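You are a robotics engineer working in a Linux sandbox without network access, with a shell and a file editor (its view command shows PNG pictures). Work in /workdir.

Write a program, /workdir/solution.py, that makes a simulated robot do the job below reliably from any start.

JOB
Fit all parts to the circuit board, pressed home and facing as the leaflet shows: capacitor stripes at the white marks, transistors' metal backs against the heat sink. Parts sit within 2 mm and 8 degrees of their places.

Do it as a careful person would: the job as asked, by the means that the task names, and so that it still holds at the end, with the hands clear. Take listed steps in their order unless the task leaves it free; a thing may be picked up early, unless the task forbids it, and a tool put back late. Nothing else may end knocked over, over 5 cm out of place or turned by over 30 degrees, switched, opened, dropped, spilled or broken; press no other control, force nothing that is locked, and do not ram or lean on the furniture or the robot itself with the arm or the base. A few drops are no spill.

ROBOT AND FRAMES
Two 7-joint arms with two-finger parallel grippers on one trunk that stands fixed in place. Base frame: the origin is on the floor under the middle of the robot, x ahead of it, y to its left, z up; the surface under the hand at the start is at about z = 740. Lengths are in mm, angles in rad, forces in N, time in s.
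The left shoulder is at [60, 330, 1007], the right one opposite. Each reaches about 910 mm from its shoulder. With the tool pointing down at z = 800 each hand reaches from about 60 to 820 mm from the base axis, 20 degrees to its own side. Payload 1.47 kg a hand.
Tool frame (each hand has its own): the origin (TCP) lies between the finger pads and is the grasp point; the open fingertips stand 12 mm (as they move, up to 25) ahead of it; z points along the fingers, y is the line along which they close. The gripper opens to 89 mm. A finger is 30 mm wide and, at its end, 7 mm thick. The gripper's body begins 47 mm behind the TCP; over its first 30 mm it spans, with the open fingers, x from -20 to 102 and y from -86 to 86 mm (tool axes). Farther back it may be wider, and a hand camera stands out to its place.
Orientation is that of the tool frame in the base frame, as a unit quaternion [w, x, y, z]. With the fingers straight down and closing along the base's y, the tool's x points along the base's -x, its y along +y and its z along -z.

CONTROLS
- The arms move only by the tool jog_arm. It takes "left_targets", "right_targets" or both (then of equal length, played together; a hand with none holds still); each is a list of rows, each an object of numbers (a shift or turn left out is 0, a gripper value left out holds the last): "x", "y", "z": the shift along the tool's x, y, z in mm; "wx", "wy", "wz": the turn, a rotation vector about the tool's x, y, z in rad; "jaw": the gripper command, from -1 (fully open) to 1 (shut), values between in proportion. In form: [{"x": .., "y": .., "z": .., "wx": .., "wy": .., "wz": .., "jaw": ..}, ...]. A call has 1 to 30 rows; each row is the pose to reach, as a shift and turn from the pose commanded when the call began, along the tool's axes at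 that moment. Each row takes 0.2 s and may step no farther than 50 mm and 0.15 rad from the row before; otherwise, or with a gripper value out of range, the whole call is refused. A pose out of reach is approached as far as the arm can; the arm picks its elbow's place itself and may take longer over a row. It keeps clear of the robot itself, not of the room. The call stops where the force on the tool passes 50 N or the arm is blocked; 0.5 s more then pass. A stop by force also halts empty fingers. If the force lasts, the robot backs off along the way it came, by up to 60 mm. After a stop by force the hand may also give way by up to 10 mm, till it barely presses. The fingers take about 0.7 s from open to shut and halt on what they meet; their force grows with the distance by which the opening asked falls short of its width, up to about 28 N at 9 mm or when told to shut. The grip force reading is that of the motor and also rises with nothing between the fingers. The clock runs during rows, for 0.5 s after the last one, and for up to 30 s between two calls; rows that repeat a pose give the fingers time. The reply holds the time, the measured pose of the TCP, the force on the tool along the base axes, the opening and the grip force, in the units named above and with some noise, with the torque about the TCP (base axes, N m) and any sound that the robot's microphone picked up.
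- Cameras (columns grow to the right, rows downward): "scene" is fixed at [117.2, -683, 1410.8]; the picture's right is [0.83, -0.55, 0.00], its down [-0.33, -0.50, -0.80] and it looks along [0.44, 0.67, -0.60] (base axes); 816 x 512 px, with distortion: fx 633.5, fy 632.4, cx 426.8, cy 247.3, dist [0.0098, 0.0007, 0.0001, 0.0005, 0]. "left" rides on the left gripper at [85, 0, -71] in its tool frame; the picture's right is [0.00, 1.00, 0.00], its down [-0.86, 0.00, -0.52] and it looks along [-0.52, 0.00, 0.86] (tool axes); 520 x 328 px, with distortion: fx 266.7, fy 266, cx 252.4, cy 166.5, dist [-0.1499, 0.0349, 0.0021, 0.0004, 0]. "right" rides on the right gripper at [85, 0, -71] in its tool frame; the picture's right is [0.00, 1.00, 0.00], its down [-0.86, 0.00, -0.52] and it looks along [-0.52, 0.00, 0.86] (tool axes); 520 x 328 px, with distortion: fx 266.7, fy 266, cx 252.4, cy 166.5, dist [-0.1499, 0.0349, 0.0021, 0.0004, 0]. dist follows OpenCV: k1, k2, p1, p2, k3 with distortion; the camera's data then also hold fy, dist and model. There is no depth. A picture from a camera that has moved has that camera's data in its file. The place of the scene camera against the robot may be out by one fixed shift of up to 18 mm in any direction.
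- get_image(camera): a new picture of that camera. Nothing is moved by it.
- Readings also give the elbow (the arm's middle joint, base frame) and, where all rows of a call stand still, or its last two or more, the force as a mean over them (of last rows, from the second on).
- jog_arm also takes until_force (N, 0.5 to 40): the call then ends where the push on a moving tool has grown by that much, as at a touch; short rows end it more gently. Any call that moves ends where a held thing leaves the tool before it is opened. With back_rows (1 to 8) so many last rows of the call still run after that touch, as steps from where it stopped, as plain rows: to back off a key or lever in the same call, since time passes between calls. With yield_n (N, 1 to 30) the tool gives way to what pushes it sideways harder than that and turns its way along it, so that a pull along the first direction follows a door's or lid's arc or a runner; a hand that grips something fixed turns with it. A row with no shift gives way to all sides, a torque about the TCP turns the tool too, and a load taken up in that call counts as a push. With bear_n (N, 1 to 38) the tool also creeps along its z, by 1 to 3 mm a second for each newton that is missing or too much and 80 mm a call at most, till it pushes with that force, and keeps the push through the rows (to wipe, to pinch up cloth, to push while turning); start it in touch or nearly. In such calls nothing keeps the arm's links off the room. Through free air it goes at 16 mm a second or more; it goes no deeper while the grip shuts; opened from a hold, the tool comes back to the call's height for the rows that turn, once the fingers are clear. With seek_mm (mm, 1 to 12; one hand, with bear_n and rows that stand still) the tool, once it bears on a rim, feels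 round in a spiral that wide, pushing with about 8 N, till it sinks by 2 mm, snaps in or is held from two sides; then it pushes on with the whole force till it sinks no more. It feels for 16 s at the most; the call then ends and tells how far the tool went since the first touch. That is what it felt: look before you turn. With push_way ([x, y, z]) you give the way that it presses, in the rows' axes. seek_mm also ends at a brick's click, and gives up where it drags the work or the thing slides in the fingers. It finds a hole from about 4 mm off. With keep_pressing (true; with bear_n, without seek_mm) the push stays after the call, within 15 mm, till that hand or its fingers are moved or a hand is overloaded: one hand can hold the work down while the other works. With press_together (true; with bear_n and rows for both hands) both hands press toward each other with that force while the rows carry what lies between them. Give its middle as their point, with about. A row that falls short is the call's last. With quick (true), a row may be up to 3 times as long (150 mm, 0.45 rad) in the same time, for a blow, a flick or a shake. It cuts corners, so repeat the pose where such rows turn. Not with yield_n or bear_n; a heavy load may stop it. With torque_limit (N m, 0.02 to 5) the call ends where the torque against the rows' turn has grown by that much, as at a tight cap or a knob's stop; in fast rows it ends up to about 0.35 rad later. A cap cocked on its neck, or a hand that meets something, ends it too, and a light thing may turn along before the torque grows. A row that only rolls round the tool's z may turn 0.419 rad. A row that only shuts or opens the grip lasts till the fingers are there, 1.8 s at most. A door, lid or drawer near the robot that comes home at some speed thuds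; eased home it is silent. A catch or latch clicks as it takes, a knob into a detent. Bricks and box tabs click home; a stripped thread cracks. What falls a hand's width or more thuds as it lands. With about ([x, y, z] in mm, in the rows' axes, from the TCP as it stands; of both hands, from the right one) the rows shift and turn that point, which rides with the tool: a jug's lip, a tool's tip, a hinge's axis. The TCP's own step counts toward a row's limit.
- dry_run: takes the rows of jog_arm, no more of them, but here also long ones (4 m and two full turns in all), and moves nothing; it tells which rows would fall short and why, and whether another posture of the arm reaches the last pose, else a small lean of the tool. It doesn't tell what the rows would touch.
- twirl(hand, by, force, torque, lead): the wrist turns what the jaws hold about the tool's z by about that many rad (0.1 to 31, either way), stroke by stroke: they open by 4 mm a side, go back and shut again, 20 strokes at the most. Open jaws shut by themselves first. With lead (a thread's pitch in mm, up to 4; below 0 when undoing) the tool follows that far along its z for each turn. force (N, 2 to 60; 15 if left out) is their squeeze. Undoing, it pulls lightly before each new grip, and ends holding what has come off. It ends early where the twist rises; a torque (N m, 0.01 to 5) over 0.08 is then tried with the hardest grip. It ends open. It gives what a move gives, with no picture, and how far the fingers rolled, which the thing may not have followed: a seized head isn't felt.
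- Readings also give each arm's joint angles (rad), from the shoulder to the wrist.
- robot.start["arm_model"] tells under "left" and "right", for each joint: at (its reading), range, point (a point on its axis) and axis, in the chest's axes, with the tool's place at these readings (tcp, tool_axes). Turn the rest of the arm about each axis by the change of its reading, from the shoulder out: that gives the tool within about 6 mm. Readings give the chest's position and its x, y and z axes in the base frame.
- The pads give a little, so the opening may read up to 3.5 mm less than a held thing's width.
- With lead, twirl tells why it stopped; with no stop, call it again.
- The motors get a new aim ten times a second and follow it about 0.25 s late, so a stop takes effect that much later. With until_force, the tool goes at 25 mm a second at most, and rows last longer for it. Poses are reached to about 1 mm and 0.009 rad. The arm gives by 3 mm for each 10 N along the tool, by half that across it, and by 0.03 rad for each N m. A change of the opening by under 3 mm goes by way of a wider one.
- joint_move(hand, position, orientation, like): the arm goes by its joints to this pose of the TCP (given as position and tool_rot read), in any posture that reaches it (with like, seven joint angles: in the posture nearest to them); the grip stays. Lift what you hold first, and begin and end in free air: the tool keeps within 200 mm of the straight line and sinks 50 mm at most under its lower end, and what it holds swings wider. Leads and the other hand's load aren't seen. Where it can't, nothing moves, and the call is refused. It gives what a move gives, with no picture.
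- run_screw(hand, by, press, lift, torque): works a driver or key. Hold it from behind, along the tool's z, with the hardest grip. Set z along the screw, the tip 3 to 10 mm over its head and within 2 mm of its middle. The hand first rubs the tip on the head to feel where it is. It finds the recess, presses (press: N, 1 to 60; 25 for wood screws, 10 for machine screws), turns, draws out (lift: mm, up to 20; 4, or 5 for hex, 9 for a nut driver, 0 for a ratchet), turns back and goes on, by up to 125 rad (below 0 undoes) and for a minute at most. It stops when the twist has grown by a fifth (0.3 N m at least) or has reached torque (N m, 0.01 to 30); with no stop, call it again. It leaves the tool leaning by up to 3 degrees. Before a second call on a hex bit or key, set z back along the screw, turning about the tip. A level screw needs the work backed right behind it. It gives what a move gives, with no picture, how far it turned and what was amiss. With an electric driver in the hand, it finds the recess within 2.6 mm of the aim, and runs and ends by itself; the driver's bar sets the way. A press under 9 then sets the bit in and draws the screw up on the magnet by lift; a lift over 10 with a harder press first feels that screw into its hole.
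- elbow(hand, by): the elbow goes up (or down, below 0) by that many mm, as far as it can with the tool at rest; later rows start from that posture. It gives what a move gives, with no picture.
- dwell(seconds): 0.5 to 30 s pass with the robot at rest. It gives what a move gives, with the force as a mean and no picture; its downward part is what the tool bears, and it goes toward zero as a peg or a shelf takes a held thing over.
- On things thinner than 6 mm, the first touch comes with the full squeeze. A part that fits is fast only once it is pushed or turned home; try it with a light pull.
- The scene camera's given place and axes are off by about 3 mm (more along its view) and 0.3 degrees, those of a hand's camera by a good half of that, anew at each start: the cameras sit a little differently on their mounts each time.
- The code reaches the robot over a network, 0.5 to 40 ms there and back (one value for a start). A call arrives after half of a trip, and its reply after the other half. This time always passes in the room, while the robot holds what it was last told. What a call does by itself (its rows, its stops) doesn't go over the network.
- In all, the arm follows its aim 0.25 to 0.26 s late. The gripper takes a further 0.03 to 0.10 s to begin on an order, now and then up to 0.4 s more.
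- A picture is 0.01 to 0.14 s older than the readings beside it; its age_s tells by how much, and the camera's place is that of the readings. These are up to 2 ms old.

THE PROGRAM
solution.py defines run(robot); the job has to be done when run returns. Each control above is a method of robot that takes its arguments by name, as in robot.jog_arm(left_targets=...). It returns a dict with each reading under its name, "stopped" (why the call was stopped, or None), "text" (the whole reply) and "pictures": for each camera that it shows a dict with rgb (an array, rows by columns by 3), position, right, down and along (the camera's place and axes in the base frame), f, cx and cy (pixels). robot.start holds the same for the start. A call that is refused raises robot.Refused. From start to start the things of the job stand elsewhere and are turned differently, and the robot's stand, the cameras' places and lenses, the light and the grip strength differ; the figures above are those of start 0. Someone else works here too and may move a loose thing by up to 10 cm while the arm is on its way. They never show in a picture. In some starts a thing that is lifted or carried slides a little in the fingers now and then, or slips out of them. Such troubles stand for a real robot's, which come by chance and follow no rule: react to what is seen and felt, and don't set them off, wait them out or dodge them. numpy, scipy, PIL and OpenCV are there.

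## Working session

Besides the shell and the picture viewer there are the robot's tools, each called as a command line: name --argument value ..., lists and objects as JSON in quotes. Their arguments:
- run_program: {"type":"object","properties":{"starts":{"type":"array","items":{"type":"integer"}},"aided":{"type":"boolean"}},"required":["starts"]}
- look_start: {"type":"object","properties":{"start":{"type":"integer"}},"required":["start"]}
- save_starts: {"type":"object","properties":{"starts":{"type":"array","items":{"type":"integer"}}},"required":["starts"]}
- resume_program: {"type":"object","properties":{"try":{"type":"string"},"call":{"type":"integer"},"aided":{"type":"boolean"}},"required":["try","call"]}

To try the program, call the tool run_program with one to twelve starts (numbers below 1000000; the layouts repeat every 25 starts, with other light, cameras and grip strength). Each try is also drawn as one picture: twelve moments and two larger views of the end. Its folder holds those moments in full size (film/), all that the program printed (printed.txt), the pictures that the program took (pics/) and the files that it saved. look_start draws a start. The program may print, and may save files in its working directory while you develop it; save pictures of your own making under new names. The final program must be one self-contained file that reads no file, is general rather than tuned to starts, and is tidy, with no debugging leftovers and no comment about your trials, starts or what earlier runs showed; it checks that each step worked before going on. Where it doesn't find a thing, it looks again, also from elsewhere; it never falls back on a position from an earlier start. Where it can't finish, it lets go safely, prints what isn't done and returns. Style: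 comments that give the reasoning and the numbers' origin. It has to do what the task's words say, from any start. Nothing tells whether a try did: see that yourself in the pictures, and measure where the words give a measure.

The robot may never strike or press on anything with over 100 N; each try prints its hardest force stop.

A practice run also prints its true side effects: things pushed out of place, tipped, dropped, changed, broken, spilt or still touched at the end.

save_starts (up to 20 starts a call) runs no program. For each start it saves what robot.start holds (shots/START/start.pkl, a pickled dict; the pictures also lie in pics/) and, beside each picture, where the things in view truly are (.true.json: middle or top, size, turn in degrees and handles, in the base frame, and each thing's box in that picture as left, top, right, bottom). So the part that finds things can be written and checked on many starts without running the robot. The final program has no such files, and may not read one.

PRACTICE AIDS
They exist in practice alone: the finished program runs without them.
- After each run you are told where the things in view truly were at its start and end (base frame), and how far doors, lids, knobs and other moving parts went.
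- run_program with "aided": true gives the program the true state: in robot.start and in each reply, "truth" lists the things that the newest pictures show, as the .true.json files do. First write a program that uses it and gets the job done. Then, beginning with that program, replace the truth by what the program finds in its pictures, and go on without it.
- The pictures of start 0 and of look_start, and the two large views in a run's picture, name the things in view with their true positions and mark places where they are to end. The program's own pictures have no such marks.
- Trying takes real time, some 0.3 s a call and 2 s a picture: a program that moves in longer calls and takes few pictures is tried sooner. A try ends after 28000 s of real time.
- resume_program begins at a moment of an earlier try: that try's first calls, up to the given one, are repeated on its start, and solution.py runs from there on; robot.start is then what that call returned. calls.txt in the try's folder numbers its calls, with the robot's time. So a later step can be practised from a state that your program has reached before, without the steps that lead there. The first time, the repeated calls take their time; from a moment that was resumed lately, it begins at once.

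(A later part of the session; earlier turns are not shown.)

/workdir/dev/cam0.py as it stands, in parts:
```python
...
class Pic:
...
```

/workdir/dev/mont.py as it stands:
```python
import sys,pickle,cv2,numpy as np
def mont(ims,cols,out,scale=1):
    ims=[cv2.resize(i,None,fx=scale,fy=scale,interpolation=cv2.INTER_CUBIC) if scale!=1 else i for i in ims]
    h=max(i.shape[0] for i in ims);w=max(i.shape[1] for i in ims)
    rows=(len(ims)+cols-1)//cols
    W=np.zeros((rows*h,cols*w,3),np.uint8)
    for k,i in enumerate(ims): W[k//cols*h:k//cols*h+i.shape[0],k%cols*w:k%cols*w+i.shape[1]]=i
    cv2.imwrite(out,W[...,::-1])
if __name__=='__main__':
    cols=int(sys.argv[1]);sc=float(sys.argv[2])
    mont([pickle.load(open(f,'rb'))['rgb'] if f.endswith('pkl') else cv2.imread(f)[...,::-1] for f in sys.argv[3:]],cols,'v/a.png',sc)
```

View /workdir/v/a.png

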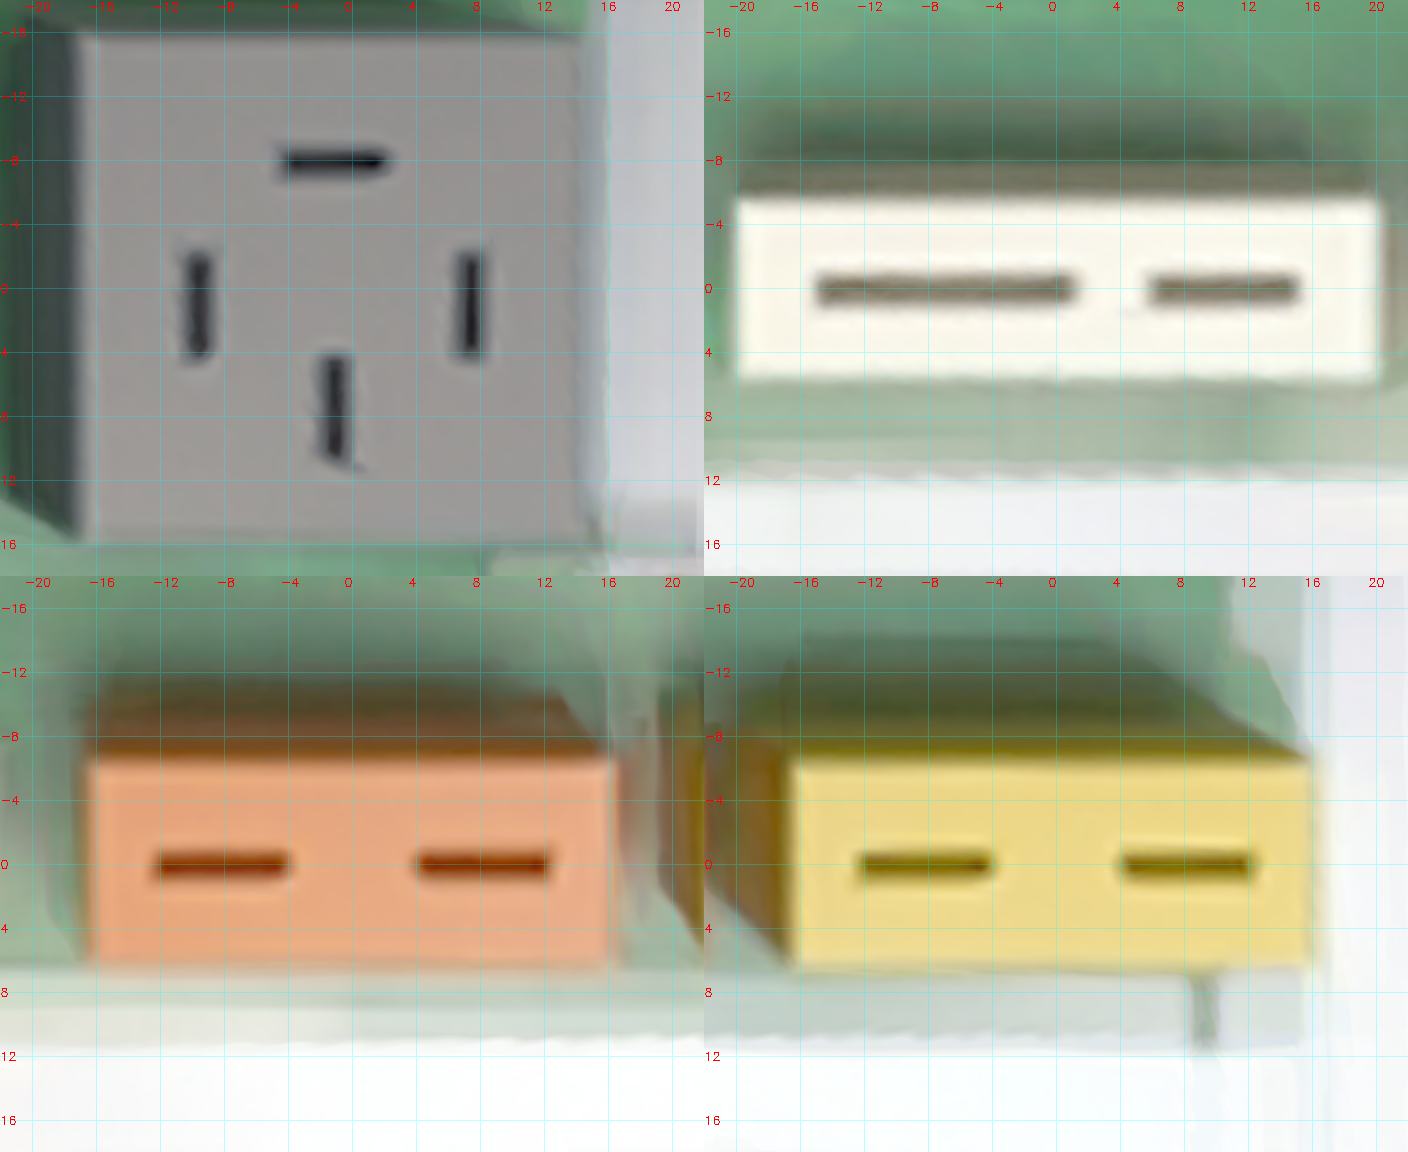

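```bash
cd /workdir; df -h . | tail -1; grep -h -o '"name": "[^"]*leaf[^}]*' -r shots runs/*/pics start0 2>/dev/null | sort | uniq | head -30; ls runs/006_start5/pics | head -5; python3 dev/mont.py 2 1.3 shots/5/pics/000_scene.png shots/5/pics/000_left.png shots/5/pics/000_right.png
```

```text
/dev/vda        252G  1.6G   80G   2% /
000_left.json
000_left.png
000_right.json
000_right.png
000_scene.json
```

View /workdir/v/a.png

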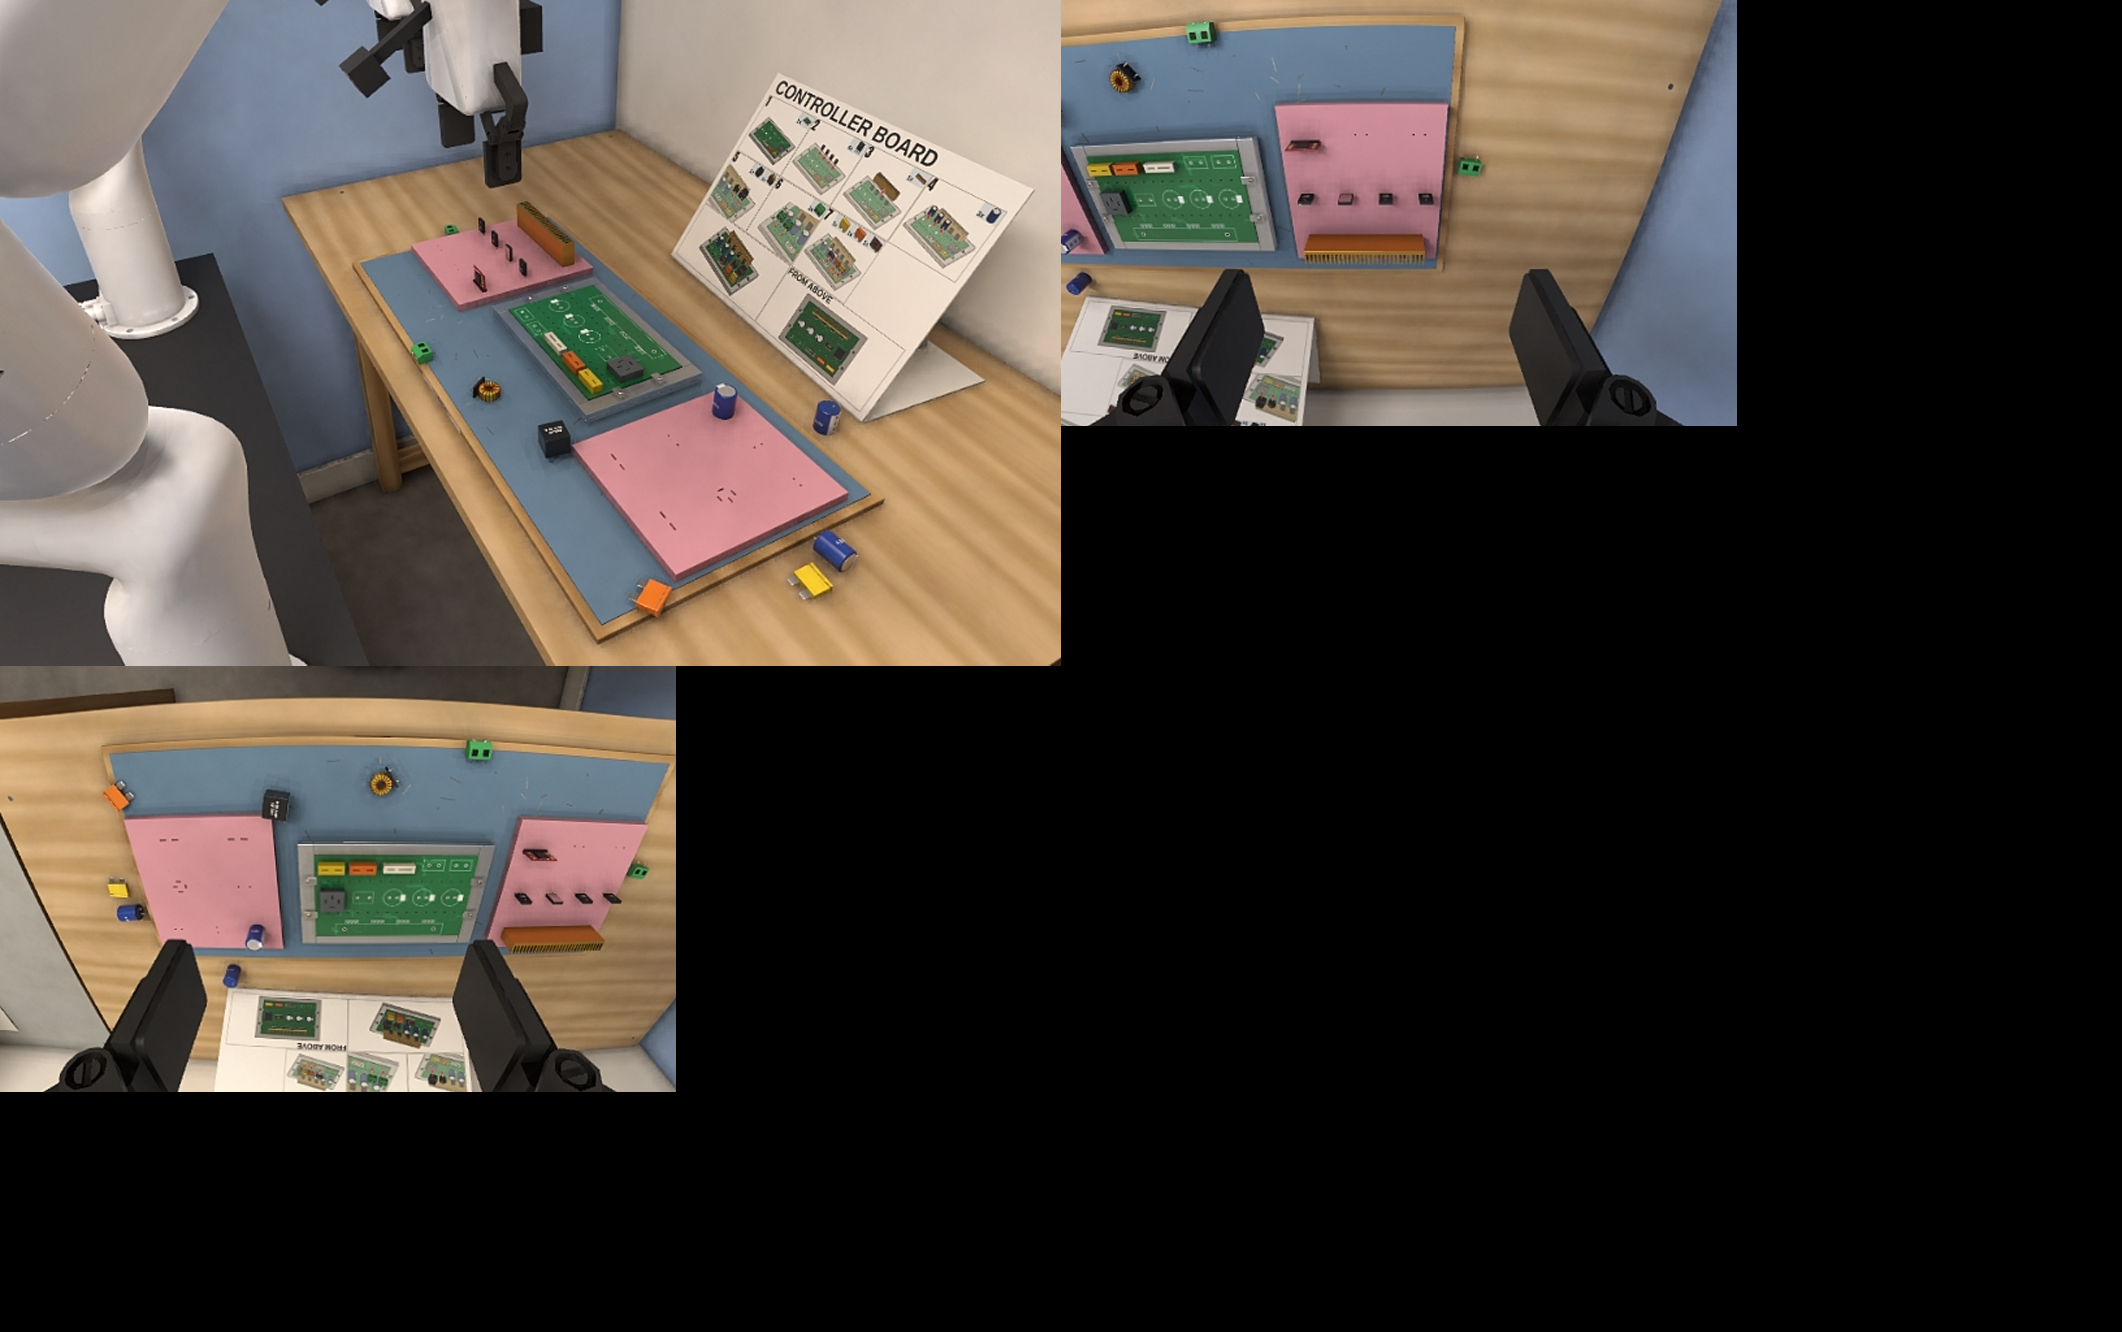

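```bash
cd /workdir; python3 - <<'E'
import sys; sys.path.insert(0,'dev')
from cam0 import *
np.set_printoptions(suppress=True,precision=1,linewidth=150)
st=pickle.load(open('shots/5/start.pkl','rb'))
def ray(p,u):
    d=p.d; K=np.array([[d['f'],0,d['cx']],[0,d['fy'],d['cy']],[0,0,1]]); x=cv2.undistortPoints(np.array([[u]],float),K,np.array(d['dist'],float))[0,0]; return p.R@np.r_[x,1]
def hit(p,u,z):
    r=ray(p,np.array(u)/1.3); return p.p+r*(z-p.p[2])/r[2]
S,L,R=[Pic(st['pictures'][k]) for k in('scene','left','right')]
a,b=hit(S,(671,255),742),hit(S,(864,418),742); print(a,b,np.linalg.norm(a-b), hit(S,(984,380),741),hit(S,(600,638),751))
print(hit(L,(1315-1061,318),742),hit(L,(1086-1061,298),742),hit(R,(229,989-666),742))
w=(a-b)/np.linalg.norm(a-b)
for c,u in((a,(778,73)),(b,(1034,190))):
    r=ray(S,np.array(u)/1.3); t=(c-S.p)@w/(r@w); X=S.p+t*r; print(X,X-c,np.linalg.norm(X-c))
print('wall',hit(S,(617,130),740),hit(S,(283,200),740))
ims=[]
for s in range(0,25,2): ims.append(pickle.load(open(f'shots/{s}/start.pkl','rb'))['pictures']['scene']['rgb'])
mont(ims[:12],4,'v/a.png',0.5)
E
```

```text
[774.2  96.  742. ] [ 753.5 -310.7  742. ] 407.3077080713635 [ 932.7 -327.7  741. ] [ 344.3 -414.   751. ]
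[784.5 116.2 742. ] [ 757.9 -310.1  742. ] [ 757.1 -298.9  742. ]
[923.4  88.5 997.2] [149.3  -7.6 255.2] 295.72227567496805
[ 905.  -318.4  993. ] [151.5  -7.7 251. ] 293.28909343148894
wall [973.2 570.8 740. ] [300.4 566.6 740. ]
```

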